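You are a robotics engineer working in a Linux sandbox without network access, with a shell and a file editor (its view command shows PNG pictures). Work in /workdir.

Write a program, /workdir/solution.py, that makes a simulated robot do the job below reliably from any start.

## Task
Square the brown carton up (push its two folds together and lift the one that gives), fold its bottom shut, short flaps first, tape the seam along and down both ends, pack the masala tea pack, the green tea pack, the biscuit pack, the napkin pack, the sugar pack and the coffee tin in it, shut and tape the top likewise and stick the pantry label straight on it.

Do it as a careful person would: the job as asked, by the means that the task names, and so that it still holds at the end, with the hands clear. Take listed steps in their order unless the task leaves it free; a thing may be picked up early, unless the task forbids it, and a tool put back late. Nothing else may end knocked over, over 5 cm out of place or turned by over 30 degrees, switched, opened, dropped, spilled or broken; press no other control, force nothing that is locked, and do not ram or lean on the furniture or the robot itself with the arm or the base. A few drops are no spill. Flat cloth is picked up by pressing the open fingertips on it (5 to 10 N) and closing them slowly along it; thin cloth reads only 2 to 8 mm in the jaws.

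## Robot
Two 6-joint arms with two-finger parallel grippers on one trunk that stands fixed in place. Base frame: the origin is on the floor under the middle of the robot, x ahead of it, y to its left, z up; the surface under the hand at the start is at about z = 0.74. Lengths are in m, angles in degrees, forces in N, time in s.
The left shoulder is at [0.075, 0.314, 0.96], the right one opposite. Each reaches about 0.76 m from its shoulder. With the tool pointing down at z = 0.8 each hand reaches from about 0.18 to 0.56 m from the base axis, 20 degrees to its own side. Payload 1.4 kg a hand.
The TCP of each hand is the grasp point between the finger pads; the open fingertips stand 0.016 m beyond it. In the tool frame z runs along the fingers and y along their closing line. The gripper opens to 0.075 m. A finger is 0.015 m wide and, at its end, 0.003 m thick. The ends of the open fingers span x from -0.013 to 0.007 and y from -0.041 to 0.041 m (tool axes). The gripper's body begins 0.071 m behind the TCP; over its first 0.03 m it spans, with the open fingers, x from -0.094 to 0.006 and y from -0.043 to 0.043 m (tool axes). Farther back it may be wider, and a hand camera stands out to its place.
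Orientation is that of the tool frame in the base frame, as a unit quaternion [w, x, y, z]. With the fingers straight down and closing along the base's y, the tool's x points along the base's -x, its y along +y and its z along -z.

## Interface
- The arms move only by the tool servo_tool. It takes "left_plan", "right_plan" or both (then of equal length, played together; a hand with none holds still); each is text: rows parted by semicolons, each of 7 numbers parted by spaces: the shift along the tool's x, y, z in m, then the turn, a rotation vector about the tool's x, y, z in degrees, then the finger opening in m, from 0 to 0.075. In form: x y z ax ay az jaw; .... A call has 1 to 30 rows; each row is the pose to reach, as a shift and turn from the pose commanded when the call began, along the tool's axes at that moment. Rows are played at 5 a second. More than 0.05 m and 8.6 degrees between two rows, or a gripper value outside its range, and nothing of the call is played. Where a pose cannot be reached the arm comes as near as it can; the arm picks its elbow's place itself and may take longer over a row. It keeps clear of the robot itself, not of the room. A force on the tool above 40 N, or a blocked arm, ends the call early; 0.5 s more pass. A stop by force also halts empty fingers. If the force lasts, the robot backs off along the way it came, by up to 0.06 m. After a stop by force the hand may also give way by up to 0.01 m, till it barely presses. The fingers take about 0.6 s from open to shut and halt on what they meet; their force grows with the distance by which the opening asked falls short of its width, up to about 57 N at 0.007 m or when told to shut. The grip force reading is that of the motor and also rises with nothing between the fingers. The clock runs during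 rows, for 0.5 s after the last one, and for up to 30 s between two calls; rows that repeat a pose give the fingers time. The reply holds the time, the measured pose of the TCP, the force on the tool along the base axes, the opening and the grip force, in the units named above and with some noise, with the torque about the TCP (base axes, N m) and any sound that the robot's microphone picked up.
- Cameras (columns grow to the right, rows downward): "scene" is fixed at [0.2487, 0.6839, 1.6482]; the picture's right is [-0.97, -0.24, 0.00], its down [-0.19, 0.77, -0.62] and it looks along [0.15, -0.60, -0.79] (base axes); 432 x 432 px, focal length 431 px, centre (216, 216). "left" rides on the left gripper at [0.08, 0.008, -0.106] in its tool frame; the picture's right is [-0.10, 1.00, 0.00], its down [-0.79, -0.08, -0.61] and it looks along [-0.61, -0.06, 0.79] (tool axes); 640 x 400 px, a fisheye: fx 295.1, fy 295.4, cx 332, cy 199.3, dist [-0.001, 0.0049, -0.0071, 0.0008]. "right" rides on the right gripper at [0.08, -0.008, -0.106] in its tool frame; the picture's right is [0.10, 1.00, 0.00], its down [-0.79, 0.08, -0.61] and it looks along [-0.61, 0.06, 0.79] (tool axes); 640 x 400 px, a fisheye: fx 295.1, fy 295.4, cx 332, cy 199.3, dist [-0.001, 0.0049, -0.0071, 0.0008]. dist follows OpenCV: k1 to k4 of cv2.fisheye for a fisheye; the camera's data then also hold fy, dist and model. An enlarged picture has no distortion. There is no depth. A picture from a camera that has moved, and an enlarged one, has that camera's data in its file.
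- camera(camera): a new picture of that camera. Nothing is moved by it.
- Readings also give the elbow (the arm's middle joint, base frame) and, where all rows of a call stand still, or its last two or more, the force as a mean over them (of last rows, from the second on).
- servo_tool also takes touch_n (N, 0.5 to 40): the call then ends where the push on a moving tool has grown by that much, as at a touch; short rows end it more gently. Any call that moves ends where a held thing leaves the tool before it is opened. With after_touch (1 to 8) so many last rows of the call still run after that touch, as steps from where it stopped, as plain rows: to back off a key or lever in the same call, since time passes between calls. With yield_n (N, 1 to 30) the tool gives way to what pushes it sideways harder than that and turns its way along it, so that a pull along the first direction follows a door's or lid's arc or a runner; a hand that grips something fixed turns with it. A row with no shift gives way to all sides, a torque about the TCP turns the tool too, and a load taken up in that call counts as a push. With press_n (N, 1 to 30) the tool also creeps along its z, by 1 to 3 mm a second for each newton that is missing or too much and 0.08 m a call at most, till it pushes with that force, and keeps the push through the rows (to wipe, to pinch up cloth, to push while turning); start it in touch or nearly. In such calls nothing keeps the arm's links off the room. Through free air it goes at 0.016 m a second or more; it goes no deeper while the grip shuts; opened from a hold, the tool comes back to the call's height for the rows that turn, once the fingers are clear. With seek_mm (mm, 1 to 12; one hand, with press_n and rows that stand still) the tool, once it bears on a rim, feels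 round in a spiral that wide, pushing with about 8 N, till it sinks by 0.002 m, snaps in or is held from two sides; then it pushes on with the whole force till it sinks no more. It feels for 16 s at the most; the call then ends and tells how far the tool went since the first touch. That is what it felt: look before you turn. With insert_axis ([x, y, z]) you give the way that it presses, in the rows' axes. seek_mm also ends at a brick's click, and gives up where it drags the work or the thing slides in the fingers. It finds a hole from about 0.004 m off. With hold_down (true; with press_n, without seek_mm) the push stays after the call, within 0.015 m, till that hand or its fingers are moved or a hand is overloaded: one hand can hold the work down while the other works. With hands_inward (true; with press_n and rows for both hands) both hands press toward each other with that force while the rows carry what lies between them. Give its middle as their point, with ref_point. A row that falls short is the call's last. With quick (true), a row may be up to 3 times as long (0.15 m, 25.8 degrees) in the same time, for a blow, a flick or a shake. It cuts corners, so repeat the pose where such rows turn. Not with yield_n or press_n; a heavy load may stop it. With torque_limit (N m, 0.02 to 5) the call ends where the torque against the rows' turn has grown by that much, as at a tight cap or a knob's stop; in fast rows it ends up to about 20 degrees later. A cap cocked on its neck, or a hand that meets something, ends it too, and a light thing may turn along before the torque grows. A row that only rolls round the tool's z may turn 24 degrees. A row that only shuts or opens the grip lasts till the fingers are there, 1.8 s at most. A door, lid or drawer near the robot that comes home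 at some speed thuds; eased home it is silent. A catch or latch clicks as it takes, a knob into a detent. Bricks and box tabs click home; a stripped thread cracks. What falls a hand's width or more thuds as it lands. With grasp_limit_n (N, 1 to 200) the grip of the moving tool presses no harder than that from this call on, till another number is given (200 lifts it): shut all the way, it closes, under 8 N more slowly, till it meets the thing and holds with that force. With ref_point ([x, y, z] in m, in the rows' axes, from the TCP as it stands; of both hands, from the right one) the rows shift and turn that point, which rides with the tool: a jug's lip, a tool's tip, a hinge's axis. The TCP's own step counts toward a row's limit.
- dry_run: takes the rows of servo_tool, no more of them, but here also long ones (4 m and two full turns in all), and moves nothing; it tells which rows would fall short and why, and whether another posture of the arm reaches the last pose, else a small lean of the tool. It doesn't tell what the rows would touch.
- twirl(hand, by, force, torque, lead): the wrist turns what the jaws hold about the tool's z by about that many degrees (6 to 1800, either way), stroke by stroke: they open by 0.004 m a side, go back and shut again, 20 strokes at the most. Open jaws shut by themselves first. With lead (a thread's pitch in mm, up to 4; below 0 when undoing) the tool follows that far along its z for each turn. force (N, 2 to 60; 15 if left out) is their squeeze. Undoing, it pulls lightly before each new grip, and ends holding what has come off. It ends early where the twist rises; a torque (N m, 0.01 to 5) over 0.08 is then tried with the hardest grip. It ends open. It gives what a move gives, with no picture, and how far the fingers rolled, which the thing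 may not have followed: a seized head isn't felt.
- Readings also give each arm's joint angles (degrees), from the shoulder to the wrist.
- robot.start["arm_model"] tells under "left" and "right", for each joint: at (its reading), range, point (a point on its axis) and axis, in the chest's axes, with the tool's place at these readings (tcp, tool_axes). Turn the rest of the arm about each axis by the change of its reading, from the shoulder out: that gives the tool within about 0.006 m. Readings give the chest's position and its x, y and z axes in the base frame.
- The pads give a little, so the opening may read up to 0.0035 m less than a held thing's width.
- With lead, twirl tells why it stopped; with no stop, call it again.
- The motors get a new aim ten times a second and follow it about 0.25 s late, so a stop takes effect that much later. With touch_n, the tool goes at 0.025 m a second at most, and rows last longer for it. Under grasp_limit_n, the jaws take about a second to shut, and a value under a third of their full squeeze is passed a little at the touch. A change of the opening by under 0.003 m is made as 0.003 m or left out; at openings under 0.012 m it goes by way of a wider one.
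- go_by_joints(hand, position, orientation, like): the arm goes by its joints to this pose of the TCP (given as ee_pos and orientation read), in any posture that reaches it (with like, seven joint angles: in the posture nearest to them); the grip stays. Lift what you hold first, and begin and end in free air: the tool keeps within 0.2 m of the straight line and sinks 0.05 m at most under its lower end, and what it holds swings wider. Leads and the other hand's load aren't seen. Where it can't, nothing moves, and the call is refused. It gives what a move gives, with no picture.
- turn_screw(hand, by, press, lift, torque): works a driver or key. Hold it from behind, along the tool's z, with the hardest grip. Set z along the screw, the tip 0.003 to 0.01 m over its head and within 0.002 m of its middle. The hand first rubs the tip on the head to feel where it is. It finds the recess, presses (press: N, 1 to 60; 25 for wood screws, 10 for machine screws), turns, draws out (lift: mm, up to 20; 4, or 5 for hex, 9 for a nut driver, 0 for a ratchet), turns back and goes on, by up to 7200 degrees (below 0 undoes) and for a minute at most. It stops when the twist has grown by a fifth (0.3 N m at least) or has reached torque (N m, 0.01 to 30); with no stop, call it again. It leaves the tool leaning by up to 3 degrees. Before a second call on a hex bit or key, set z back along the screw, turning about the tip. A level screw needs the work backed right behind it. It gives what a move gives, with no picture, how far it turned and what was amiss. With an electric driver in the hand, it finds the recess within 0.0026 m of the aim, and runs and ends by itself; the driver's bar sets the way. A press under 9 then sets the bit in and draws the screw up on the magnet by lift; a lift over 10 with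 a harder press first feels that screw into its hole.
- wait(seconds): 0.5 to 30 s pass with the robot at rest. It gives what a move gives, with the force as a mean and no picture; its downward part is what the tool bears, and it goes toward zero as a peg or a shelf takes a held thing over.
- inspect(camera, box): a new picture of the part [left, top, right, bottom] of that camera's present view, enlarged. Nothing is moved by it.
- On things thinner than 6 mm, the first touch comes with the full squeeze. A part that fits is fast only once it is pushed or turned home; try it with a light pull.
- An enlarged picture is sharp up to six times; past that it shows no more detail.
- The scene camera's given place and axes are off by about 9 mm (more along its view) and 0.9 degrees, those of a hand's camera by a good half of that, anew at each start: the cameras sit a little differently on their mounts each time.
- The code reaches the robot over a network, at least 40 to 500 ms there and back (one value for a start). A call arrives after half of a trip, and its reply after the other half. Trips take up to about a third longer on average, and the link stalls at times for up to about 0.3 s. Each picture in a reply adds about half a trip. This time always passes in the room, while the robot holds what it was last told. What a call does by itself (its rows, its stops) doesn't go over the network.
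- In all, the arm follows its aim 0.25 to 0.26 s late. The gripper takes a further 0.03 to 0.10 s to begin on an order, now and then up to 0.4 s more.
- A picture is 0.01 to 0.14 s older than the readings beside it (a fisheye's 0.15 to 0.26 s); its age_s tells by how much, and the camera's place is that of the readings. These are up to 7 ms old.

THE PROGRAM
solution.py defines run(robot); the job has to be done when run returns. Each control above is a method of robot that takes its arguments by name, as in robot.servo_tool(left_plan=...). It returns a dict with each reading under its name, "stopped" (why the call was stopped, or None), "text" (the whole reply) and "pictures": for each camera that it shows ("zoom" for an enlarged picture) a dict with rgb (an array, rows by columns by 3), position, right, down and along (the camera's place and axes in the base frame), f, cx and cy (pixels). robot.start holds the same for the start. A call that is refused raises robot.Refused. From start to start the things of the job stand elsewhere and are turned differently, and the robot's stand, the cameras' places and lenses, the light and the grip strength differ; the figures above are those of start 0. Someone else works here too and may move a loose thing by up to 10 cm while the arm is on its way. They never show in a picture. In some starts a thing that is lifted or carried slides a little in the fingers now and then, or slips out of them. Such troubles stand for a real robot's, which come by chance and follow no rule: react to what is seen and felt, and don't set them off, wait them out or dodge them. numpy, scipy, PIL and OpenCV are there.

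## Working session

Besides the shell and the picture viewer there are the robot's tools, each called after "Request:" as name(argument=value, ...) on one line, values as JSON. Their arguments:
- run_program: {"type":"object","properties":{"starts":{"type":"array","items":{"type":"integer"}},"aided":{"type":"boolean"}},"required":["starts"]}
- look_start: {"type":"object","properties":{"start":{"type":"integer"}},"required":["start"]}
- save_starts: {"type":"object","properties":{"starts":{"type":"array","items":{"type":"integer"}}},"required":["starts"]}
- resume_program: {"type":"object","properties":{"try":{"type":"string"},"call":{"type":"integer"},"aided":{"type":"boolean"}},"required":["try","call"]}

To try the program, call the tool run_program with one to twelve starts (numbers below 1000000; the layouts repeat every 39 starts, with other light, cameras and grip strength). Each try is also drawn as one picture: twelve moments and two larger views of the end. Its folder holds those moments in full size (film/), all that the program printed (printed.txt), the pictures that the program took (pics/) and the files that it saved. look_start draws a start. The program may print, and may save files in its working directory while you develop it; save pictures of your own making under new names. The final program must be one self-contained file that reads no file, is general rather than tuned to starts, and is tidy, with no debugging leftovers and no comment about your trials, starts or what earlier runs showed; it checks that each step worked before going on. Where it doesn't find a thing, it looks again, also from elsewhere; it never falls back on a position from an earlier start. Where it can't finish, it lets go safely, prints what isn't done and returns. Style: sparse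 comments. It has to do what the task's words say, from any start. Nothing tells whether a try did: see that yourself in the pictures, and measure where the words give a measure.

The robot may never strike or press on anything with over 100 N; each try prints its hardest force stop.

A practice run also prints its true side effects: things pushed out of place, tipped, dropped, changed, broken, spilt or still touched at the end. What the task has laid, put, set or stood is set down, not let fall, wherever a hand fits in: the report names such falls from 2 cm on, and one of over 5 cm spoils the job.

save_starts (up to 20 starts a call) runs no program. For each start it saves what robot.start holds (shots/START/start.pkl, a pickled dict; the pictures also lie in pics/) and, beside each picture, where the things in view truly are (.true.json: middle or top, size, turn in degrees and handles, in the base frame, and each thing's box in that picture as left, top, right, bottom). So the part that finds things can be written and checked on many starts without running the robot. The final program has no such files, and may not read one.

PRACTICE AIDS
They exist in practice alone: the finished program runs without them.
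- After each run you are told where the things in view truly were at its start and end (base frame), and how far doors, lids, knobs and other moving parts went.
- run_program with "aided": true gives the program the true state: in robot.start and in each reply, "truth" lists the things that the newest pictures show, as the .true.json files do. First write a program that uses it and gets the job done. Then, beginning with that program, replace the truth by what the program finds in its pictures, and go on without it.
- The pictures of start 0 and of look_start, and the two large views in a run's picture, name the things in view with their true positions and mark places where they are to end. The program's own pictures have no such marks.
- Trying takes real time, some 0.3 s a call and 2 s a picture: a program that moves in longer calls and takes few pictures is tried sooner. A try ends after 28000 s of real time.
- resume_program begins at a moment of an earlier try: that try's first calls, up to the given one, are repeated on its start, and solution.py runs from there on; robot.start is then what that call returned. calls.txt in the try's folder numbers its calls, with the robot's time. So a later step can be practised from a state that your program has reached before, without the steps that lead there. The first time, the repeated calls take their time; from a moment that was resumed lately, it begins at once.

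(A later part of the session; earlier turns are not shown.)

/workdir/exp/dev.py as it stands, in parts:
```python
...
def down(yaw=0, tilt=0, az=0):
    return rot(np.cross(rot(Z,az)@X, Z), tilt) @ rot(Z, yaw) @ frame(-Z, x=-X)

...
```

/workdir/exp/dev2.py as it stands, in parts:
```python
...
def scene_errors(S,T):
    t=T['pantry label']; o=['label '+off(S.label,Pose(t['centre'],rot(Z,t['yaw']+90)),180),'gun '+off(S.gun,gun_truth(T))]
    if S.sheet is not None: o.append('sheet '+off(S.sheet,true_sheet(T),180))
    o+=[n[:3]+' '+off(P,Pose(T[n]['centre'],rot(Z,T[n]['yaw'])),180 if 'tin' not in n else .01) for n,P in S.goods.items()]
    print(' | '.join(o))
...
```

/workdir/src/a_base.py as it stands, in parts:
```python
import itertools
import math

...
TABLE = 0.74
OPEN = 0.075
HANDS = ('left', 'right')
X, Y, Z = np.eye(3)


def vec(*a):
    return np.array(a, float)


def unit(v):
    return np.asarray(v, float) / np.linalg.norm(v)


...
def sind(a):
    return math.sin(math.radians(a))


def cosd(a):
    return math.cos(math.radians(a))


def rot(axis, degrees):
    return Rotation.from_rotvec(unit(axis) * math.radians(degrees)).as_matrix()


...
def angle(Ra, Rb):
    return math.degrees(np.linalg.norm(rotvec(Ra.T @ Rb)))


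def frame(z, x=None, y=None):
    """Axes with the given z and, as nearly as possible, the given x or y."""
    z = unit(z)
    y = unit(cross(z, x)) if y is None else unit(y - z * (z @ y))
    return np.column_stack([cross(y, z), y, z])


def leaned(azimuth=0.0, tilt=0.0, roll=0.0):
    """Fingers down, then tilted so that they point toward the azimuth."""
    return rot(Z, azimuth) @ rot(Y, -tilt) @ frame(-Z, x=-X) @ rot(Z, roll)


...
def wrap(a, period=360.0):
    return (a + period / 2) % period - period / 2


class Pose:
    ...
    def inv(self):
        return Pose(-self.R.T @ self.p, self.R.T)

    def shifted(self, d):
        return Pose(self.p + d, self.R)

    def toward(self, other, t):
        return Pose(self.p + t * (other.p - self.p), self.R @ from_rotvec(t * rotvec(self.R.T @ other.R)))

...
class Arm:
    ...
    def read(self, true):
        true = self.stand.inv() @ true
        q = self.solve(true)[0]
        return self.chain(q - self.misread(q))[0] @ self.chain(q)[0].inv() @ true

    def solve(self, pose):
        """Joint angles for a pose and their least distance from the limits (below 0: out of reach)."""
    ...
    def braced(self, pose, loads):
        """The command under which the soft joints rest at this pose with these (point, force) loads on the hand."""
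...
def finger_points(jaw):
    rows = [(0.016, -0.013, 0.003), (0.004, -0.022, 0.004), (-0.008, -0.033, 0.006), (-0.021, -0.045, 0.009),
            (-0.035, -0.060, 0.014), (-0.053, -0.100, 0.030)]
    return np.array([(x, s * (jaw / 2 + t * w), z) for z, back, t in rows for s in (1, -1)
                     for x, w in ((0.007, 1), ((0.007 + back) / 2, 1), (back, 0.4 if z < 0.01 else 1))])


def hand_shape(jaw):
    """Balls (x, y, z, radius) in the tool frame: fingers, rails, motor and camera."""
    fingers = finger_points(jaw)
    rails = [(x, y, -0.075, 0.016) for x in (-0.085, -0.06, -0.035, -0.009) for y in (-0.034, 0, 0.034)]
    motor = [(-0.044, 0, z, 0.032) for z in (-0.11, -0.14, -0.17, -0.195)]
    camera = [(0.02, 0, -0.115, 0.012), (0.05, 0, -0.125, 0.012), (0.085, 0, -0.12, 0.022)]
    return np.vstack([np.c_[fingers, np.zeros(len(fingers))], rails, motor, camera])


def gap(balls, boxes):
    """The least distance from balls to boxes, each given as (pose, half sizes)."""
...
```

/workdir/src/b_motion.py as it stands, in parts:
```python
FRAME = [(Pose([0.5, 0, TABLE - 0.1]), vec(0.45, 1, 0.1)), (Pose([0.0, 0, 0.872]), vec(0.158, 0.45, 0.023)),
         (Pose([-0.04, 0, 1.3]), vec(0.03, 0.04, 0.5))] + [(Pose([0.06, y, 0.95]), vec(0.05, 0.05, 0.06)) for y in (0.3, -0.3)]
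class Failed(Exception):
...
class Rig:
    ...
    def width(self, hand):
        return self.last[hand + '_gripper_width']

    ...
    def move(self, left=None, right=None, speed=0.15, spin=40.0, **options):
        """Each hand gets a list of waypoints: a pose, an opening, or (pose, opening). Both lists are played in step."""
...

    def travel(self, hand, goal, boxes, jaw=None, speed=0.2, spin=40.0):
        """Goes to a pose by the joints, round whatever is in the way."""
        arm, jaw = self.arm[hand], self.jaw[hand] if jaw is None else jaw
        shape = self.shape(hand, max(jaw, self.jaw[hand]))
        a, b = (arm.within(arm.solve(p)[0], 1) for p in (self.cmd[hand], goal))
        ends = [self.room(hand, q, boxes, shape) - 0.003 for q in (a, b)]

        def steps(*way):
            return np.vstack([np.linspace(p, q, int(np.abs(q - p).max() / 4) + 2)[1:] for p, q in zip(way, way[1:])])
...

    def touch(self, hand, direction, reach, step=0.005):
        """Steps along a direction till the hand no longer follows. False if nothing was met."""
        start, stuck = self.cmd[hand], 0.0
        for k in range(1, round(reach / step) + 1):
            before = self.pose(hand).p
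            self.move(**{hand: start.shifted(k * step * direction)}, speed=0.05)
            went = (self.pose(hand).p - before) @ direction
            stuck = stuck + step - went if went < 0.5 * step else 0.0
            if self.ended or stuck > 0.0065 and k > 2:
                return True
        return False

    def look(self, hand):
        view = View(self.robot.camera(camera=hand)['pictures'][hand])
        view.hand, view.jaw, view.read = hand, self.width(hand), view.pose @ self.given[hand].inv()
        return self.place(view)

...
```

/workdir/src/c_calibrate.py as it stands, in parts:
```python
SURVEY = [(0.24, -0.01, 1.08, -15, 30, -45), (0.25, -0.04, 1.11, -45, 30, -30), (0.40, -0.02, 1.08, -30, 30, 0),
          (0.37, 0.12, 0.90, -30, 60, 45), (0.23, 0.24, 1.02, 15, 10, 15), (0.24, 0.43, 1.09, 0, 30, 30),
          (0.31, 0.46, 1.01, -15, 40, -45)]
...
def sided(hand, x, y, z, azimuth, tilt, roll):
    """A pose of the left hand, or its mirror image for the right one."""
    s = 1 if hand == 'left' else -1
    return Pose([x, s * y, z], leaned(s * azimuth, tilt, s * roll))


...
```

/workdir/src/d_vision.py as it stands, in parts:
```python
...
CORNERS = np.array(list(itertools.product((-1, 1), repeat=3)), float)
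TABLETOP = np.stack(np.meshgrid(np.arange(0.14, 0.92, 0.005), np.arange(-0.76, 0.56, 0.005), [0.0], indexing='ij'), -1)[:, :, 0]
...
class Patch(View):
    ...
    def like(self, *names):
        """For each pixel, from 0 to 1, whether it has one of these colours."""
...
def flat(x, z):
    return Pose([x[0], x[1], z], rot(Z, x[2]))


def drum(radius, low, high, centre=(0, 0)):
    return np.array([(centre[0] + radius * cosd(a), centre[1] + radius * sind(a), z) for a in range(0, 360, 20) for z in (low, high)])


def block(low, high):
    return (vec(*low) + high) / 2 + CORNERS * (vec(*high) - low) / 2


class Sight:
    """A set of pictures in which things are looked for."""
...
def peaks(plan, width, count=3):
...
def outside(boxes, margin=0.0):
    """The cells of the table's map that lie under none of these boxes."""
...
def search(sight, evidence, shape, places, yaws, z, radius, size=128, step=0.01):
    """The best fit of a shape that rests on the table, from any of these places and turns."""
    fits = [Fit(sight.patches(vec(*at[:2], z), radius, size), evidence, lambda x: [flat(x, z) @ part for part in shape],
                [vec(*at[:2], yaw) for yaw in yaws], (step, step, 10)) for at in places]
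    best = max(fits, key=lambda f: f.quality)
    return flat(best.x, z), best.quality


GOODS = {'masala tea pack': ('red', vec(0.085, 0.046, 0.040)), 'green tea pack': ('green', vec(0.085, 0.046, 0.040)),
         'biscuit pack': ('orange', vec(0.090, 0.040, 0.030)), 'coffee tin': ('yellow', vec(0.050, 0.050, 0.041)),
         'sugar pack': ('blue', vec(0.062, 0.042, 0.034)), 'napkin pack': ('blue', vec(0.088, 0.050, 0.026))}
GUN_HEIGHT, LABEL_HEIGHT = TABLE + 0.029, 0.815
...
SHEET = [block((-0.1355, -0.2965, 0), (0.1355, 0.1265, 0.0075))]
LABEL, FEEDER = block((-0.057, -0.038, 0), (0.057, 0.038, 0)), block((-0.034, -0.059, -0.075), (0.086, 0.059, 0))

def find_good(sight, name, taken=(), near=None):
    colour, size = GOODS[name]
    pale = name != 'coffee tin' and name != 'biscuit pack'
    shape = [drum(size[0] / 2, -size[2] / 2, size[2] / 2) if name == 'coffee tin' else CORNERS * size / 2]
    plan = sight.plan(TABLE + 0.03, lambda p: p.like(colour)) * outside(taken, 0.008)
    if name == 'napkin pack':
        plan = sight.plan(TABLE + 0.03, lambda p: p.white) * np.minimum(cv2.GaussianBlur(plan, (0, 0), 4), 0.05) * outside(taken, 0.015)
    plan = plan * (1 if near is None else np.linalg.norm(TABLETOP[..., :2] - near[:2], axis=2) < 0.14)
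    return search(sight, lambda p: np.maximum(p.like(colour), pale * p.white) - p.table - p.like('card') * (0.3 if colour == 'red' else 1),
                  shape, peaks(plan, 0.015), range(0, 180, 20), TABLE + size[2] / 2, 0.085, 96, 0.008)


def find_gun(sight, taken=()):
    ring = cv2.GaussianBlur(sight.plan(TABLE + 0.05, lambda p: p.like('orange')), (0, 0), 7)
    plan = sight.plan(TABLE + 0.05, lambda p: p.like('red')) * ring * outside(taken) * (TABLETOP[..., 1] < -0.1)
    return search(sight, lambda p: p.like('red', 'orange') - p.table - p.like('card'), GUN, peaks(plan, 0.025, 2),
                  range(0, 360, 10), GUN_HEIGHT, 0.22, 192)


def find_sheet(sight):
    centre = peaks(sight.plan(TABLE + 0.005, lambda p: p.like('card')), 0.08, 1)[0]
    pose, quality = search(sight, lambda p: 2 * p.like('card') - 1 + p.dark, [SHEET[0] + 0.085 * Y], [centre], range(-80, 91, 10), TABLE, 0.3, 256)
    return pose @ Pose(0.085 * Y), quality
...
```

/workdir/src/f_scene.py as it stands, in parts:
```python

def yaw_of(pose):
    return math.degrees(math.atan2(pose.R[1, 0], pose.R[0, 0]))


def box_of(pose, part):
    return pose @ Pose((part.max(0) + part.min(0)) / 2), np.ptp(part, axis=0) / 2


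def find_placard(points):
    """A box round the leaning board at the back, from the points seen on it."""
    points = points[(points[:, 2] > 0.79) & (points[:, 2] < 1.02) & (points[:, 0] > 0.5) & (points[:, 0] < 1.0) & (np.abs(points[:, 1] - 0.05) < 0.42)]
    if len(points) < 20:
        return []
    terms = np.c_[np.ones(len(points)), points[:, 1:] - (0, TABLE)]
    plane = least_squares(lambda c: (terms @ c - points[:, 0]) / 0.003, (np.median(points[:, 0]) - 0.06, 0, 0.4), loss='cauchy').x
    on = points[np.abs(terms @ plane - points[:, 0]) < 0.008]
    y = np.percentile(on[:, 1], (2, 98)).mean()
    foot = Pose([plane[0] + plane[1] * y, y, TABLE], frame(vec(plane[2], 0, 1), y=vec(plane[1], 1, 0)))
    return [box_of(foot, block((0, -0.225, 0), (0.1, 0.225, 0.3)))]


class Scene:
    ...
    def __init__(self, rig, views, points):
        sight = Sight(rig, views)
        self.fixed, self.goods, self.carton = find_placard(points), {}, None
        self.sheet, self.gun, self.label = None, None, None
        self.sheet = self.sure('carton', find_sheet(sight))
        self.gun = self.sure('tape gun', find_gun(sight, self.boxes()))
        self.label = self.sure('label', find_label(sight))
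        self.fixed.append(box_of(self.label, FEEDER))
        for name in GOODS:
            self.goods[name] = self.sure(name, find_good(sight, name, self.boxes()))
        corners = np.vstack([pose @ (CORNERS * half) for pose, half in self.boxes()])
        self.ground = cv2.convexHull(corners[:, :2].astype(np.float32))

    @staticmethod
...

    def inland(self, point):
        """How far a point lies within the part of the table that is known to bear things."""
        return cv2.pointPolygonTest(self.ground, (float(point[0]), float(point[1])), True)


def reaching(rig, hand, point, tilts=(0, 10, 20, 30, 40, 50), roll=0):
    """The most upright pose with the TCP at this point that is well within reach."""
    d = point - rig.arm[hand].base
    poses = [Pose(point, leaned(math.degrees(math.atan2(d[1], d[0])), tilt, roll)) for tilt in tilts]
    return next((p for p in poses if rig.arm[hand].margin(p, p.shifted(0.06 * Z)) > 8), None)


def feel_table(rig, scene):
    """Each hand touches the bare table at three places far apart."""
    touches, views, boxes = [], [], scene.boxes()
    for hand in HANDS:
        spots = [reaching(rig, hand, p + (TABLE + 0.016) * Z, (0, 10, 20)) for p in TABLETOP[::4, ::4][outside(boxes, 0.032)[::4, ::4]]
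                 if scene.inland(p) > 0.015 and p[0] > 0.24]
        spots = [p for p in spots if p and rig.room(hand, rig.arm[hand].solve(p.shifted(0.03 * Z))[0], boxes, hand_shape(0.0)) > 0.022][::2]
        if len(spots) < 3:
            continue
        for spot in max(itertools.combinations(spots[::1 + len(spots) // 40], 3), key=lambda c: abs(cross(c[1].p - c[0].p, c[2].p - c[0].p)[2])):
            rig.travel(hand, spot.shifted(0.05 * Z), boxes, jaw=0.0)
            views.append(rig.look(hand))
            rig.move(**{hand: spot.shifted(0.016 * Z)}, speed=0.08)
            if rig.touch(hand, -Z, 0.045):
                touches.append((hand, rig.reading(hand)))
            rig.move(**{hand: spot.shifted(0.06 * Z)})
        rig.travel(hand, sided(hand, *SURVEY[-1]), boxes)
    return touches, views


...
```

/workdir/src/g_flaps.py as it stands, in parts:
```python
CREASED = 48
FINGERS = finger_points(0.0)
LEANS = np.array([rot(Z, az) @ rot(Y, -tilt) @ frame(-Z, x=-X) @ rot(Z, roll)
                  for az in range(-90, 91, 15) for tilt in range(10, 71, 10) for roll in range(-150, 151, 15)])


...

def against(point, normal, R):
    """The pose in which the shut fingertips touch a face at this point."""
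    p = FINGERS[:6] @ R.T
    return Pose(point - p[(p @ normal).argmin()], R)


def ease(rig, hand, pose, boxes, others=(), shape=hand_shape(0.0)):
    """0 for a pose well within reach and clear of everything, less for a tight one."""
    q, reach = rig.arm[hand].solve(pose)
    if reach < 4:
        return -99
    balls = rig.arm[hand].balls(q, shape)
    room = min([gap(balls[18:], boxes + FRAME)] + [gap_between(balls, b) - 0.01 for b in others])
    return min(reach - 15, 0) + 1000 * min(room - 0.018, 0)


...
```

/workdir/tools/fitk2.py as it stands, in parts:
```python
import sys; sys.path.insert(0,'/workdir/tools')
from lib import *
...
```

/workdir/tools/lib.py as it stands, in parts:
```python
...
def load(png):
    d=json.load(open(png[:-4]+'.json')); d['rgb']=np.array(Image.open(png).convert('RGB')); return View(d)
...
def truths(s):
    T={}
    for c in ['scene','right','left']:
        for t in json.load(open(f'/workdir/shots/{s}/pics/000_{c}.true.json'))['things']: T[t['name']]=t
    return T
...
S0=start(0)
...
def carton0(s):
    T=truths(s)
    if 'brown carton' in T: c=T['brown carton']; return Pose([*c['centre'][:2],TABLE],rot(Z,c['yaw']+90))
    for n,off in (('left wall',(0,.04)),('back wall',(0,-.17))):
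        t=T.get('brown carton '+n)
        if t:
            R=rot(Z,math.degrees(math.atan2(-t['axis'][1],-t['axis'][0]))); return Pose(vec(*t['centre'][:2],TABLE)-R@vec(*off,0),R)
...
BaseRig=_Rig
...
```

```bash
cd /workdir && git mv src/g_flaps.py src/j_flaps.py 2>/dev/null || mv src/g_flaps.py src/j_flaps.py
python - <<'E'
s=open('src/a_base.py').read()
s=s.replace("import itertools\n","import functools\nimport itertools\n",1)
s=s.replace("def hand_shape(jaw):","@functools.lru_cache\ndef hand_shape(jaw):")
s=s.replace("X, Y, Z = np.eye(3)\n","X, Y, Z = np.eye(3)\nTIP = np.array([-0.003, 0, 0.016])\n")
s=s.replace("(-0.053, -0.100, 0.030)]","(-0.053, -0.100, 0.024)]")
open('src/a_base.py','w').write(s)
s=open('src/b_motion.py').read()
s=s.replace('''    def travel(self''','''    def clearance(self, hand, pose, boxes, jaw=0.0, tips=True):
        """The room that the hand has at this pose, or -1 out of reach. Its fingertips may be at the table."""
        q, reach = self.arm[hand].solve(pose)
        if reach < 4:
            return -1.0
        balls = self.arm[hand].balls(q, hand_shape(jaw))
        return min(gap(balls if tips else balls[18:], boxes), gap(balls[18:], FRAME))

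    def travel(self''')
s=s.replace('''    def touch(self''','''    def settle(self, hand, goal, weights=(1, 1, 1), within=0.002):
        """Makes up for friction and sag till the hand stands at the goal. Returns what it added to the command."""
        for _ in range(3):
            miss = (goal.p - self.pose(hand).p) * weights
            if np.linalg.norm(miss) < within or np.linalg.norm(self.cmd[hand].p + miss - goal.p) > 0.03:
                break
            self.move(**{hand: self.cmd[hand].shifted(0.9 * miss)}, speed=0.05)
        return self.cmd[hand].p - goal.p

    def wait(self, seconds):
        self.last = self.robot.wait(seconds=seconds)

    def touch(self''')
open('src/b_motion.py','w').write(s)

s=open('src/d_vision.py').read()
old=s[s.index('def find_good('):s.index('def find_gun(')]
new='''def find_good(sight, name, taken=(), near=None):
    """A good on the table or, if its last pose is given, near that and at that height."""
    colour, size = GOODS[name]
    pale = name not in (TIN, 'biscuit pack')
    z = TABLE + size[2] / 2 if near is None else near.p[2]

    def evidence(p):
        return np.maximum(p.like(colour), pale * p.white) - p.table - p.like('card') * (0.3 if colour == 'red' else 1)

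    shape = [drum(size[0] / 2, -size[2] / 2, size[2] / 2) if name == TIN else CORNERS * size / 2]
    if near is not None:
        pose, quality = search(sight, evidence, shape, [near.p], yaw_of(near) + vec(-30, -15, 0, 15, 30), z, 0.08, 128, 0.006)
        if quality > 0.65:
            return pose, quality
    plan = sight.plan(round(z, 2) + 0.01, lambda p: p.like(colour)) * outside(taken, 0.008)
    if name == 'napkin pack':
        plan = sight.plan(round(z, 2) + 0.01, lambda p: p.white) * np.minimum(cv2.GaussianBlur(plan, (0, 0), 4), 0.05) * outside(taken, 0.015)
    plan = plan * (1 if near is None else np.linalg.norm(TABLETOP[..., :2] - near.p[:2], axis=2) < 0.15)
    return search(sight, evidence, shape, peaks(plan, 0.015), range(0, 180, 20), z, 0.085, 96, 0.008)


'''
s=s.replace(old,new).replace("GOODS = {","TIN = 'coffee tin'\nGOODS = {").replace("'coffee tin': ('yellow'","TIN: ('yellow'")
s=s.replace("def drum(",'''def yaw_of(pose):
    return math.degrees(math.atan2(pose.R[1, 0], pose.R[0, 0]))


def box_of(pose, part):
    return pose @ Pose((part.max(0) + part.min(0)) / 2), np.ptp(part, axis=0) / 2


def drum(''')
open('src/d_vision.py','w').write(s)

s=open('src/f_scene.py').read()
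s='\n\n'+s[s.index('def find_placard'):]
s=s.replace('''        self.ground = cv2.convexHull(corners[:, :2].astype(np.float32))
''','''        self.low, self.high = corners[:, :2].min(0), corners[:, :2].max(0)
        bare = sight.plan(TABLE, lambda p: p.table)[30:90].mean(0) > 0.5
        self.high[1] = max(y for y, ok in zip(TABLETOP[0, :, 1], bare) if y < self.high[1] + (0.16 if ok else 0.0))
        self.low[0] = max(self.low[0], 0.19)
''')
s=s.replace('''        corners = np.vstack([pose @ (CORNERS * half) for pose, half in self.boxes()])''','''        corners = np.vstack([pose @ (CORNERS * half) for pose, half in self.boxes()[len(self.fixed):]])''')
old=s[s.index('    def inland'):s.index('def reaching')]
s=s.replace(old,'''    def inland(self, points):
        """How far points lie within the part of the table that is known to bear things."""
        return np.minimum(points[..., :2] - self.low, self.high - points[..., :2]).min(-1)


def rest(rig, scene, *hands):
    for hand in hands or HANDS:
        if np.linalg.norm(rig.cmd[hand].p - sided(hand, *SURVEY[-1]).p) > 0.01:
            rig.travel(hand, sided(hand, *SURVEY[-1]), scene.boxes())


def look_round(rig, scene, postures=(1, 2, 4, 6)):
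    """New pictures of the whole table."""
    views = []
    rest(rig, scene)
    for hand in HANDS:
        for pose in (sided(hand, *SURVEY[k]) for k in postures):
            if rig.clearance(hand, pose, scene.boxes(), OPEN) > 0.02:
                rig.travel(hand, pose, scene.boxes(), jaw=OPEN)
                views.append(rig.look(hand))
    return Sight(rig, views)


''')
s=s.replace("        rig.travel(hand, sided(hand, *SURVEY[-1]), boxes)\n","        rest(rig, scene, hand)\n")
open('src/f_scene.py','w').write(s)
E
cat > src/g_goods.py <<'E'


SOFT = 11
TILTS = (0, 10, -10, 20, -20, 30, 40)
SHEET_TOP = 0.0075


def twins(name, pose):
    """The poses in which a good looks the same."""
    return [pose @ Pose(0 * Z, rot(Z, a)) for a in range(0, 360, 30 if name == TIN else 180)]


def grip_on(name, tilt, offset=0.0, lean=0):
    """The hand's pose in a good's frame."""
    height, R = GOODS[name][1][2], rot(X, lean) @ leaned(0, tilt)
    return Pose(vec(offset, 0, height / 2 - min(0.021, height - 0.01)) - R @ TIP, R)


def opening(name, slack):
    return min(OPEN, GOODS[name][1][1] + 2 * slack)


def hold_at(rig, hand, name, pose, grip, boxes):
    """The hand's pose with this grip on a good that stands at this pose, or None if it doesn't fit there."""
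    for twin in twins(name, pose):
        at = twin @ grip
        if all(rig.clearance(hand, at.shifted(up * Z), boxes, opening(name, 0.008)) > 0.007 for up in (0.06, 0)):
            return at
    return None


def ways_to_take(rig, hand, name, pose, boxes, leans=(0, 12, -12)):
    for lean, tilt in itertools.product(leans, TILTS):
        if hold_at(rig, hand, name, pose, grip_on(name, tilt, 0, lean), boxes):
            yield tilt, 0.0, lean


def see_good(rig, scene, name, hand):
    """Looks at a good from where the hand is. True if it is about where it was thought to be."""
    old = scene.goods[name]
    others = [(pose, GOODS[n][1] / 2) for n, pose in scene.goods.items() if n != name]
    pose, quality = find_good(Sight(rig, [rig.look(hand)]), name, others, old)
    if quality < 0.5:
        find_again(rig, scene, name)
        return False
    scene.goods[name] = Pose(pose.p, old.R if name == TIN else pose.R)
    return np.linalg.norm(pose.p - old.p) < 0.025 and (name == TIN or abs(wrap(yaw_of(pose) - yaw_of(old), 180)) < 25)


def find_again(rig, scene, name):
    taken = scene.boxes(name, 'carton')
    for postures in ((1, 2, 4, 6), (0, 3, 5, 6)):
        pose, quality = find_good(look_round(rig, scene, postures), name, taken)
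        if quality > 0.5:
            scene.goods[name] = pose.shifted(SHEET_TOP * Z * scene.on_sheet(pose.p))
            return
    raise Failed(f'the {name} was lost')


def pick(rig, scene, name, hand, way):
    """Takes a good and lifts it a little. Returns the grip, or None if the good has moved or was missed."""
    boxes, size = scene.boxes(name), GOODS[name][1]
    at = hold_at(rig, hand, name, scene.goods[name], grip_on(name, *way), boxes)
    rest(rig, scene, HANDS[hand == 'left'])
    rig.travel(hand, at.shifted(0.06 * Z), scene.boxes(), jaw=OPEN)
    if not see_good(rig, scene, name, hand):
        return None
    at = min((twin @ grip_on(name, *way) for twin in twins(name, scene.goods[name])), key=lambda p: angle(p.R, at.R))
    jaw = next((j for j in (opening(name, 0.014), opening(name, 0.011)) if rig.clearance(hand, at, boxes, j) > 0.007), opening(name, 0.008))
    rig.move(**{hand: (at.shifted(0.035 * Z), jaw)}, speed=0.1)
    trim = rig.settle(hand, at.shifted(0.035 * Z), within=0.003)
    rig.move(**{hand: at.shifted(trim)}, speed=0.06)
    if not rig.ended and rig.pose(hand).p[2] < at.p[2] + 0.009:
        rig.settle(hand, at, within=0.003)
        rig.move(**{hand: [0.0] * 6}, grasp_limit_n=SOFT)
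        if abs(rig.width(hand) - size[1]) < 0.008:
            grip = (at @ grip_on(name, *way).inv()).inv() @ Pose(rig.pose(hand).p, at.R)
            grip = Pose(grip.p * (1, 0, 1), grip_on(name, way[0]).R) if not way[2] else grip_on(name, *way[:2])
            rig.move(**{hand: rig.cmd[hand].shifted(0.06 * Z)}, speed=0.08)
            if holding(rig, hand, name):
                rig.load[hand] = np.c_[grip.inv() @ (CORNERS * (size / 2 - 0.006)), np.full(8, 0.006)]
                return grip
    rig.move(**{hand: [jaw, jaw, at.shifted(0.07 * Z)]}, speed=0.1)
    return None


def holding(rig, hand, name):
    return rig.width(hand) > GOODS[name][1][1] - 0.012


def let_go(rig, hand, jaw):
    rig.load[hand] = None
    rig.move(**{hand: [jaw] * 4})


def put(rig, scene, name, hand, grip, goal):
    """Carries a good to a pose on the table and sets it down. False if it slipped out on the way."""
    boxes = scene.boxes(name)
    at = hold_at(rig, hand, name, goal, grip, boxes) or max((twin @ grip for twin in twins(name, goal)), key=lambda p: rig.clearance(hand, p, boxes))
    rig.travel(hand, at.shifted(0.06 * Z), boxes, speed=0.15)
    if not holding(rig, hand, name):
        rig.load[hand] = None
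        find_again(rig, scene, name)
        return False
    rig.move(**{hand: at.shifted(0.015 * Z)}, speed=0.08)
    trim = rig.settle(hand, at.shifted(0.015 * Z), within=0.003)
    rig.move(**{hand: at.shifted(trim - 0.003 * Z)}, speed=0.04)
    let_go(rig, hand, opening(name, 0.008))
    rig.move(**{hand: at.shifted(0.06 * Z)}, speed=0.1)
    scene.goods[name] = goal
    return True


def free_spots(scene, name, zones):
    """Poses on the table, clear of these zones and with room for the fingers, the nearest first."""
    size, here = GOODS[name][1], scene.goods[name].p
    spaces = [cv2.distanceTransform(free.astype(np.uint8), cv2.DIST_L2, 5) * 0.005 - size[1] / 2 - margin for free, margin in (
        (outside(scene.boxes(name)), 0.028), (outside(zones) & (scene.inland(TABLETOP) > 0.012), 0.006))]
    space, spots = np.minimum(*spaces), []
    for yaw in (0,) if name == TIN else range(0, 180, 30):
        i, j = np.round((size[0] - size[1] + 0.01) / 0.01 * vec(cosd(yaw), sind(yaw))).astype(int)
        free = np.minimum.reduce([np.roll(space, (s * i, s * j), (0, 1)) for s in (-1, 0, 1)])[::3, ::3] > 0
        spots += [flat((*p[:2], yaw), TABLE + size[2] / 2) for p in TABLETOP[::3, ::3][free] if p[1] > 0 and p[0] < 0.64]
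    return sorted(spots, key=lambda s: np.linalg.norm(s.p - here))


def handy(rig, name, pose, boxes):
    return next(ways_to_take(rig, 'left', name, pose, boxes, (0,)), None) is not None


def plan_carry(rig, scene, name, spots, hands=HANDS):
    """The hand, its way of gripping and the goal with which a good gets to the first spot that will do."""
    boxes = scene.boxes(name)
    ways = [(hand, way) for hand in hands for way in itertools.islice(ways_to_take(rig, hand, name, scene.goods[name], boxes), 4)]
    for spot in spots if ways else ():
        for hand, way in ways:
            if hold_at(rig, hand, name, spot, grip_on(name, way[0]), boxes):
                return hand, way, spot
    return None


def fingertip_on(rig, hand, name, poses, boxes):
    """The hand's axes for pressing its shut fingertips on top of a good at all of these poses."""
    d, top = poses[0].p - rig.arm[hand].base, GOODS[name][1][2] / 2 * Z
    for tilt, roll in itertools.product((20, 30, 40, 50, 57, 64), (0, 60, -60, 90, -90)):
        R = leaned(math.degrees(math.atan2(d[1], d[0])), tilt, roll)
        points = [poses[0].p + top + 0.03 * Z] + [p.p + top for p in poses]
        if all(rig.clearance(hand, against(p, Z, R), boxes, tips=False) > 0.008 for p in points):
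            return R
    return None


def plan_drag(rig, scene, name):
    """The hand, its axes and the goal with which a good is drawn to where it is easier to take."""
    start, boxes, size = scene.goods[name], scene.boxes(name), GOODS[name][1]
    outline = np.c_[CORNERS * (size / 2 - 0.012) * (1, 1, 0), np.full(8, 0.012)]
    outline = np.vstack([outline[::2], outline[::2] * (0, 1, 1, 1)])

    def room(pose):
        return gap(np.c_[pose @ outline[:, :3] - (size[2] / 2 - 0.003) * Z, outline[:, 3]], boxes)

    options = []
    for hand, heading in itertools.product(HANDS, range(90, 271, 15)):
        for far in np.arange(0.015, 0.25, 0.015):
            goal = start.shifted(far * rot(Z, heading) @ X)
            if room(goal) < min(0.008, room(start)) or scene.inland(goal.p) < 0.05:
                break
            reach = np.linalg.norm((goal.p - rig.arm[hand].base)[:2])
            if far > 0.025:
                options.append((max(reach, 0.47) + 0.15 * far + 0.02 * (hand == 'right') + max(0.03 - room(goal), 0), hand, goal))
    options.sort(key=lambda o: o[0])
    for sure in (True, False):
        for _, hand, goal in options[:150]:
            if not sure or next(ways_to_take(rig, hand, name, goal, boxes), None):
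                R = fingertip_on(rig, hand, name, (start, goal), boxes)
                if R is not None:
                    return hand, R, goal
    return None


def drag(rig, scene, name, hand, R, goal):
    """Presses the shut fingertips on a good and draws it over the table."""
    top = GOODS[name][1][2] / 2 * Z
    rest(rig, scene, HANDS[hand == 'left'])
    rig.travel(hand, against(scene.goods[name].p + top + 0.03 * Z, Z, R), scene.boxes(), jaw=OPEN)
    if not see_good(rig, scene, name, hand):
        return
    start, way = scene.goods[name], goal.p - scene.goods[name].p
    above = against(start.p + top + 0.012 * Z - 0.005 * unit(way), Z, R)
    rig.move(**{hand: [0.0, 0.0, above]}, speed=0.08)
    rig.settle(hand, above, within=0.003)
    if rig.touch(hand, -Z, 0.035):
        at = rig.pose(hand)
        rig.move(**{hand: [rig.arm[hand].braced(p, [(p @ TIP, 4 * Z - pull * unit(way))])
                           for p, pull in ((at, 0), (at.shifted(0.1 * way), 1.5), (at.shifted(way), 1.5))]}, speed=0.05)
        scene.goods[name] = start.shifted((rig.pose(hand).p - at.p) * (1, 1, 0))
    rig.move(**{hand: [rig.pose(hand), (rig.pose(hand).shifted(0.05 * Z), OPEN)]}, speed=0.08)
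    see_good(rig, scene, name, hand)


def in_zones(name, pose, zones):
    return not outside(zones)[~outside([(pose, GOODS[name][1] / 2)])].all()


def plan_clearing(rig, scene, name, zones, later):
    """The next move that brings a good nearer to a free spot where the left hand can take it later."""
    boxes = scene.boxes(name, 'carton') + later
    spots = (s for s in free_spots(scene, name, zones) if np.linalg.norm((s.p - rig.arm['left'].base)[:2]) < 0.57 and handy(rig, name, s, boxes))
    if plan := plan_carry(rig, scene, name, spots, ['left']):
        return plan
    if scene.sheet is not None and not any(scene.on_sheet(p.p) for p in scene.goods.values()):
        z = TABLE + SHEET_TOP + GOODS[name][1][2] / 2
        spots = [flat((x, y, yaw), z) for x in (0.32, 0.35, 0.38, 0.29, 0.41, 0.44) for y in (0, -0.04) for yaw in (90, 60, 120, 0, 30, 150)]
        return plan_carry(rig, scene, name, (s for s in spots if scene.on_sheet(s.p, 0.05) and handy(rig, name, s, scene.boxes(name))), ['right'])
    return None


def clear(rig, scene, zones, later, urgent=None):
    """Moves the goods out of the zones, to where they can be taken while the boxes in later stand on the table."""
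    for _ in range(24):
        if urgent:
            todo = [n for n, p in scene.goods.items() if in_zones(n, p, urgent)]
        else:
            todo = [n for n, p in scene.goods.items() if in_zones(n, p, zones) or not handy(rig, n, p, scene.boxes(n, 'carton') + later)]
        if not todo:
            return
        todo.sort(key=lambda n: (not scene.on_sheet(scene.goods[n].p), -scene.goods[n].p[1]))
        for name in todo:
            if plan := plan_clearing(rig, scene, name, zones, later):
                if grip := pick(rig, scene, name, *plan[:2]):
                    put(rig, scene, name, plan[0], grip, plan[2])
                break
        else:
            name, plan = next(((n, plan) for n in todo if (plan := plan_drag(rig, scene, n))), (None, None))
            if plan is None:
                break
            drag(rig, scene, name, *plan)
    raise Failed('no room could be made for the carton')
E
python - <<'E'
s=open('/workdir/src/f_scene.py').read()
s=s.replace('''    def inland''','''    def on_sheet(self, point, margin=0.0):
        return self.sheet is not None and gap(np.r_[point[:2], TABLE, 0][None], [(box_of(self.sheet, SHEET[0])[0], vec(0.1355, 0.2115, 1))]) < -margin

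    def inland''')
open('/workdir/src/f_scene.py','w').write(s)
s=open('/workdir/src/j_flaps.py').read()
old=s[s.index('def against('):s.index('def ease(')]
s=s.replace(old,'').replace('FINGERS = finger_points(0.0)\n','')
open('/workdir/src/j_flaps.py','w').write(s)
s=open('/workdir/src/a_base.py').read()
s=s.replace('@functools.lru_cache\n','FINGERS = finger_points(0.0)\n\n\n'+old+'@functools.lru_cache\n')
open('/workdir/src/a_base.py','w').write(s)
E
cat > src/h_square.py <<'E'


def plan_stations(scene):
    """Where the flat carton is squared up, where the carton is worked on and where it is packed."""
    solid = scene.boxes('carton', *GOODS)
    edge = np.array([(x, y, 0.01, 0) for x in np.linspace(-0.135, 0.135, 10) for y in np.linspace(-0.297, 0.127, 15)])
    poke = np.array([(x, -0.325, z, 0.015) for x in (-0.05, 0, 0.05, 0.09) for z in (0.02, 0.06)])

    def room(pose, balls):
        return gap(np.c_[pose @ balls[:, :3], balls[:, 3]], solid)

    least = min(room(scene.sheet, edge) - 0.002, 0.008)
    options = [flat((x, y, yaw), TABLE) for x in np.arange(0.31, 0.43, 0.01) for y in np.arange(-0.06, 0.07, 0.01) for yaw in (0, -8, 8)]
    options.sort(key=lambda p: abs(p.p[0] - max(0.35, scene.low[0] + 0.07)) + 0.5 * p.p[1] + abs(yaw_of(p)) / 300)
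    for pose in options:
        if room(pose, edge) > 0.012 and room(pose, poke) > 0.012 and all(room(scene.sheet.toward(pose, t), edge) > least for t in (0.1, 0.25, 0.5, 0.75)):
            x = max(0.35, scene.low[0] + 0.1)
            return pose, flat((x, -0.03, 0), TABLE), flat((x - 0.02, 0.05, 0), TABLE)
    raise Failed('there is no room for the flat carton')


def make_room(rig, scene):
    """Clears the middle of the table and brings the flat carton there."""
    square, scene.bench, scene.stowage = plan_stations(scene)
    zones = [box_of(square, block((-0.145, -0.36, 0), (0.145, 0.14, 0))), box_of(square, block((-0.05, 0, 0), (0.07, 0.175, 0))),
             (flat((0.4, scene.bench.p[1], 0), TABLE), vec(0.12, 0.15, 0)), (scene.stowage, vec(0.1, 0.14, 0))]
    zones += [(scene.bench @ flat((0, 0, yaw), 0), vec(0.07, 0.16, 0)) for yaw in (0, 45, 90, 135)]
    later = [(scene.stowage.shifted(0.093 * Z), vec(0.09, 0.13, 0.093))]
    sweep = [box_of(scene.sheet.toward(square, t), SHEET[0] * (1.06, 1.03, 1) + 0.004 * Y) for t in (0.1, 0.4, 0.7, 1)]
    clear(rig, scene, zones + sweep, later, urgent=sweep)
    slide_sheet(rig, scene, square)
    clear(rig, scene, zones, later)
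E
cat > /tmp/t6.py <<'E'
import sys,time; sys.path.insert(0,'/workdir/tools')
import lib
from lib import *
class Rb: start=S0
g=BaseRig(Rb)
log=[]
def pick(rig,S,n,h,way): log.append(f'{n[:3]}:{h[0]}{way[0]}/{way[2]}'); return True
def put(rig,S,n,h,grip,goal): S.goods[n]=goal
def drag(rig,S,n,h,R,goal): log.append(f'{n[:3]}:DRAG{h[0]}{np.linalg.norm(goal.p-S.goods[n].p):.2f}'); S.goods[n]=goal
def slide_sheet(rig,S,P): log.append(f'[sheet {P.p[:2].round(2)} {yaw_of(P):.0f}]'); S.sheet=P
lib.pick,lib.put,lib.drag,lib.slide_sheet=pick,put,drag,slide_sheet
def fake(s):
    T=truths(s); S=object.__new__(Scene); S.carton=None; S.sheet=carton0(s)
    S.goods={n:Pose(T[n]['centre'],rot(Z,T[n]['yaw'])) for n in GOODS}
    t=T['pantry label']; S.label=Pose(t['centre'],rot(Z,wrap(t['yaw']+90,180)))
    c=S.sheet@SHEET[0]; S.gun=flat((max(.39,S.sheet.p[0]+.03),c[:,1].min()-.08,10),GUN_HEIGHT)
    px=max(max(p.p[0] for p in S.goods.values())+.06,.63)
    S.fixed=[box_of(Pose([px,.09,TABLE],rot(Y,30)),block((0,-.225,0),(.1,.225,.3))),box_of(S.label,FEEDER)]
    c=np.vstack([P@(CORNERS*h) for P,h in S.boxes()[2:]]); S.low,S.high=c[:,:2].min(0),c[:,:2].max(0); S.low[0]=max(S.low[0],.19); S.high[1]=max(S.high[1]+.03,.40)
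    return S
if __name__=='__main__':
  for s in (map(int,sys.argv[1:]) if sys.argv[1:] else range(39)):
    S=fake(s); log.clear(); t0=time.time()
    try: make_room(g,S)
    except Failed as e: log.append('FAIL '+str(e))
    print(s,f'{time.time()-t0:.0f}s',' '.join(log[:14]),log[-1] if len(log)>14 else '')
E
python /tmp/t6.py
```

```text
0 1s [sheet [ 0.35 -0.02] 0] mas:l0/0 mas:l0/0 mas:l0/0 mas:l0/0 mas:l0/0 mas:l0/0 mas:l0/0 mas:l0/0 mas:l0/0 mas:l0/0 mas:l0/0 mas:l0/0 mas:l0/0 FAIL no room could be made for the carton
1 0s [sheet [0.38 0.  ] 0] mas:l0/0 cof:DRAGl0.15 sug:DRAGr0.18 sug:r10/0 sug:l10/0 
2 0s gre:l0/0 nap:l30/0 [sheet [ 0.35 -0.06] 0] bis:l40/-12 
3 0s [sheet [0.35 0.02] 0] sug:l0/0 cof:l-10/0 bis:r0/12 bis:l10/0 
4 1s [sheet [ 0.35 -0.06] 0] nap:l0/0 sug:l-20/12 bis:DRAGl0.09 mas:DRAGr0.24 mas:r0/0 mas:l0/0 mas:l0/0 mas:l0/0 mas:l0/0 mas:l0/0 mas:l0/0 mas:l0/0 mas:l0/0 FAIL no room could be made for the carton
5 1s mas:l0/0 [sheet [ 0.35 -0.02] 0] mas:l0/0 mas:l0/0 mas:l0/0 mas:l0/0 mas:l0/0 mas:l0/0 mas:l0/0 mas:l0/0 mas:l0/0 mas:l0/0 mas:l0/0 mas:l0/0 FAIL no room could be made for the carton
6 0s [sheet [0.35 0.03] 0] sug:l30/12 bis:l0/0 mas:l0/0 
7 1s mas:l0/0 [sheet [ 0.35 -0.06] 0] nap:r-10/-12 cof:l0/0 nap:DRAGl0.14 nap:r10/0 nap:DRAGl0.14 nap:r10/0 nap:DRAGl0.14 nap:r10/0 nap:DRAGl0.14 nap:r10/0 nap:DRAGl0.14 nap:r10/0 FAIL no room could be made for the carton
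8 0s bis:l10/0 [sheet [ 0.35 -0.06] 0] nap:l0/0 cof:l0/0 sug:DRAGl0.07 
9 1s nap:l10/0 [sheet [ 0.34 -0.03] 0] sug:l0/0 mas:r30/0 mas:DRAGl0.18 mas:r20/0 mas:DRAGl0.18 mas:r20/0 mas:DRAGl0.18 mas:r20/0 mas:DRAGl0.18 mas:r20/0 mas:DRAGl0.18 mas:r20/0 FAIL no room could be made for the carton
10 0s [sheet [0.35 0.04] 0] mas:l0/0 
11 0s [sheet [ 0.35 -0.05] 0] bis:l10/0 mas:l0/0 
12 0s bis:l0/0 [sheet [0.36 0.  ] 0] sug:DRAGl0.12 sug:l20/0 
13 0s [sheet [ 0.37 -0.06] 0] bis:l0/0 sug:l20/-12 cof:l40/-12 mas:DRAGl0.15 bis:l20/0 nap:DRAGl0.03 
14 1s mas:l0/0 [sheet [ 0.35 -0.06] 0] bis:l0/0 mas:l0/0 mas:l0/0 mas:l0/0 mas:l0/0 mas:l0/0 mas:l0/0 mas:l0/0 mas:l0/0 mas:l0/0 mas:l0/0 mas:l0/0 FAIL no room could be made for the carton
15 0s mas:l0/0 [sheet [0.35 0.06] 0] 
16 1s [sheet [ 0.35 -0.06] 0] sug:l-10/12 nap:l0/0 mas:l0/0 mas:l0/0 mas:l0/0 mas:l0/0 mas:l0/0 mas:l0/0 mas:l0/0 mas:l0/0 mas:l0/0 mas:l0/0 mas:l0/0 FAIL no room could be made for the carton
17 0s mas:l0/0 sug:l40/-12 [sheet [ 0.36 -0.06] 0] gre:l0/0 nap:l0/0 cof:DRAGl0.12 nap:DRAGl0.03 
18 0s [sheet [ 0.35 -0.04] 0] nap:l0/0 bis:l0/0 mas:l-20/0 
19 0s bis:l0/0 [sheet [ 0.35 -0.06] 0] mas:l0/0 sug:l0/0 nap:l30/0 FAIL no room could be made for the carton 
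20 0s mas:l0/0 [sheet [ 0.35 -0.06] 0] bis:l0/0 
21 0s gre:l30/0 [sheet [ 0.37 -0.06] 0] bis:l0/0 mas:l0/0 cof:l30/0 sug:DRAGr0.20 sug:r10/0 sug:l10/0 
22 0s [sheet [0.34 0.06] 0] 
23 1s [sheet [0.37 0.  ] 0] bis:l-20/12 mas:l0/0 mas:l0/0 mas:l0/0 mas:l0/0 mas:l0/0 mas:l0/0 mas:l0/0 mas:l0/0 mas:l0/0 mas:l0/0 mas:l0/0 mas:l0/0 FAIL no room could be made for the carton
24 0s mas:l30/0 [sheet [ 0.35 -0.01] 0] sug:l0/0 bis:DRAGr0.24 bis:r0/0 bis:l0/0 
25 1s [sheet [ 0.35 -0.02] 0] nap:l10/0 gre:l0/0 gre:l0/0 gre:l0/0 gre:l0/0 gre:l0/0 gre:l0/0 gre:l0/0 gre:l0/0 gre:l0/0 gre:l0/0 gre:l0/0 gre:l0/0 FAIL no room could be made for the carton
26 0s mas:l0/0 [sheet [ 0.35 -0.06] 0] cof:l0/0 bis:l-10/0 sug:r30/0 sug:l0/0 
27 1s bis:l0/0 mas:l0/0 [sheet [ 0.35 -0.06] 0] gre:l0/0 gre:l0/0 gre:l0/0 gre:l0/0 gre:l0/0 gre:l0/0 gre:l0/0 gre:l0/0 gre:l0/0 gre:l0/0 gre:l0/0 FAIL no room could be made for the carton
28 1s cof:l0/0 [sheet [ 0.35 -0.06] 0] mas:l0/0 mas:l0/0 mas:l0/0 mas:l0/0 mas:l0/0 mas:l0/0 mas:l0/0 mas:l0/0 mas:l0/0 mas:l0/0 mas:l0/0 mas:l0/0 FAIL no room could be made for the carton
29 1s mas:l0/0 [sheet [ 0.35 -0.06] 0] gre:l0/0 gre:l0/0 gre:l0/0 gre:l0/0 gre:l0/0 gre:l0/0 gre:l0/0 gre:l0/0 gre:l0/0 gre:l0/0 gre:l0/0 gre:l0/0 FAIL no room could be made for the carton
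30 1s [sheet [ 0.36 -0.03] 0] gre:l0/0 gre:l0/0 gre:l0/0 gre:l0/0 gre:l0/0 gre:l0/0 gre:l0/0 gre:l0/0 gre:l0/0 gre:l0/0 gre:l0/0 gre:l0/0 gre:l0/0 FAIL no room could be made for the carton
31 1s [sheet [ 0.35 -0.06] 0] gre:l0/0 gre:l0/0 gre:l0/0 gre:l0/0 gre:l0/0 gre:l0/0 gre:l0/0 gre:l0/0 gre:l0/0 gre:l0/0 gre:l0/0 gre:l0/0 gre:l0/0 FAIL no room could be made for the carton
32 0s mas:l0/0 [sheet [ 0.35 -0.06] 0] cof:l0/0 nap:l0/0 gre:l30/-12 sug:l-10/0 
33 0s [sheet [0.35 0.03] 0] mas:l0/0 bis:l30/12 
34 0s mas:l0/0 cof:l-10/0 [sheet [ 0.35 -0.06] 0] bis:l0/0 sug:l0/0 
35 1s [sheet [ 0.35 -0.06] 0] mas:l0/0 mas:l0/0 mas:l0/0 mas:l0/0 mas:l0/0 mas:l0/0 mas:l0/0 mas:l0/0 mas:l0/0 mas:l0/0 mas:l0/0 mas:l0/0 mas:l0/0 FAIL no room could be made for the carton
36 1s gre:l10/0 gre:l10/0 gre:l10/0 gre:l10/0 gre:l10/0 gre:l10/0 gre:l10/0 gre:l10/0 gre:l10/0 gre:l10/0 gre:l10/0 gre:l10/0 gre:l10/0 gre:l10/0 FAIL no room could be made for the carton
37 1s [sheet [ 0.35 -0.02] 0] gre:l0/0 gre:l0/0 gre:l0/0 gre:l0/0 gre:l0/0 gre:l0/0 gre:l0/0 gre:l0/0 gre:l0/0 gre:l0/0 gre:l0/0 gre:l0/0 gre:l0/0 FAIL no room could be made for the carton
38 1s [sheet [ 0.35 -0.06] 0] mas:l0/0 mas:l0/0 mas:l0/0 mas:l0/0 mas:l0/0 mas:l0/0 mas:l0/0 mas:l0/0 mas:l0/0 mas:l0/0 mas:l0/0 mas:l0/0 mas:l0/0 FAIL no room could be made for the carton
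```

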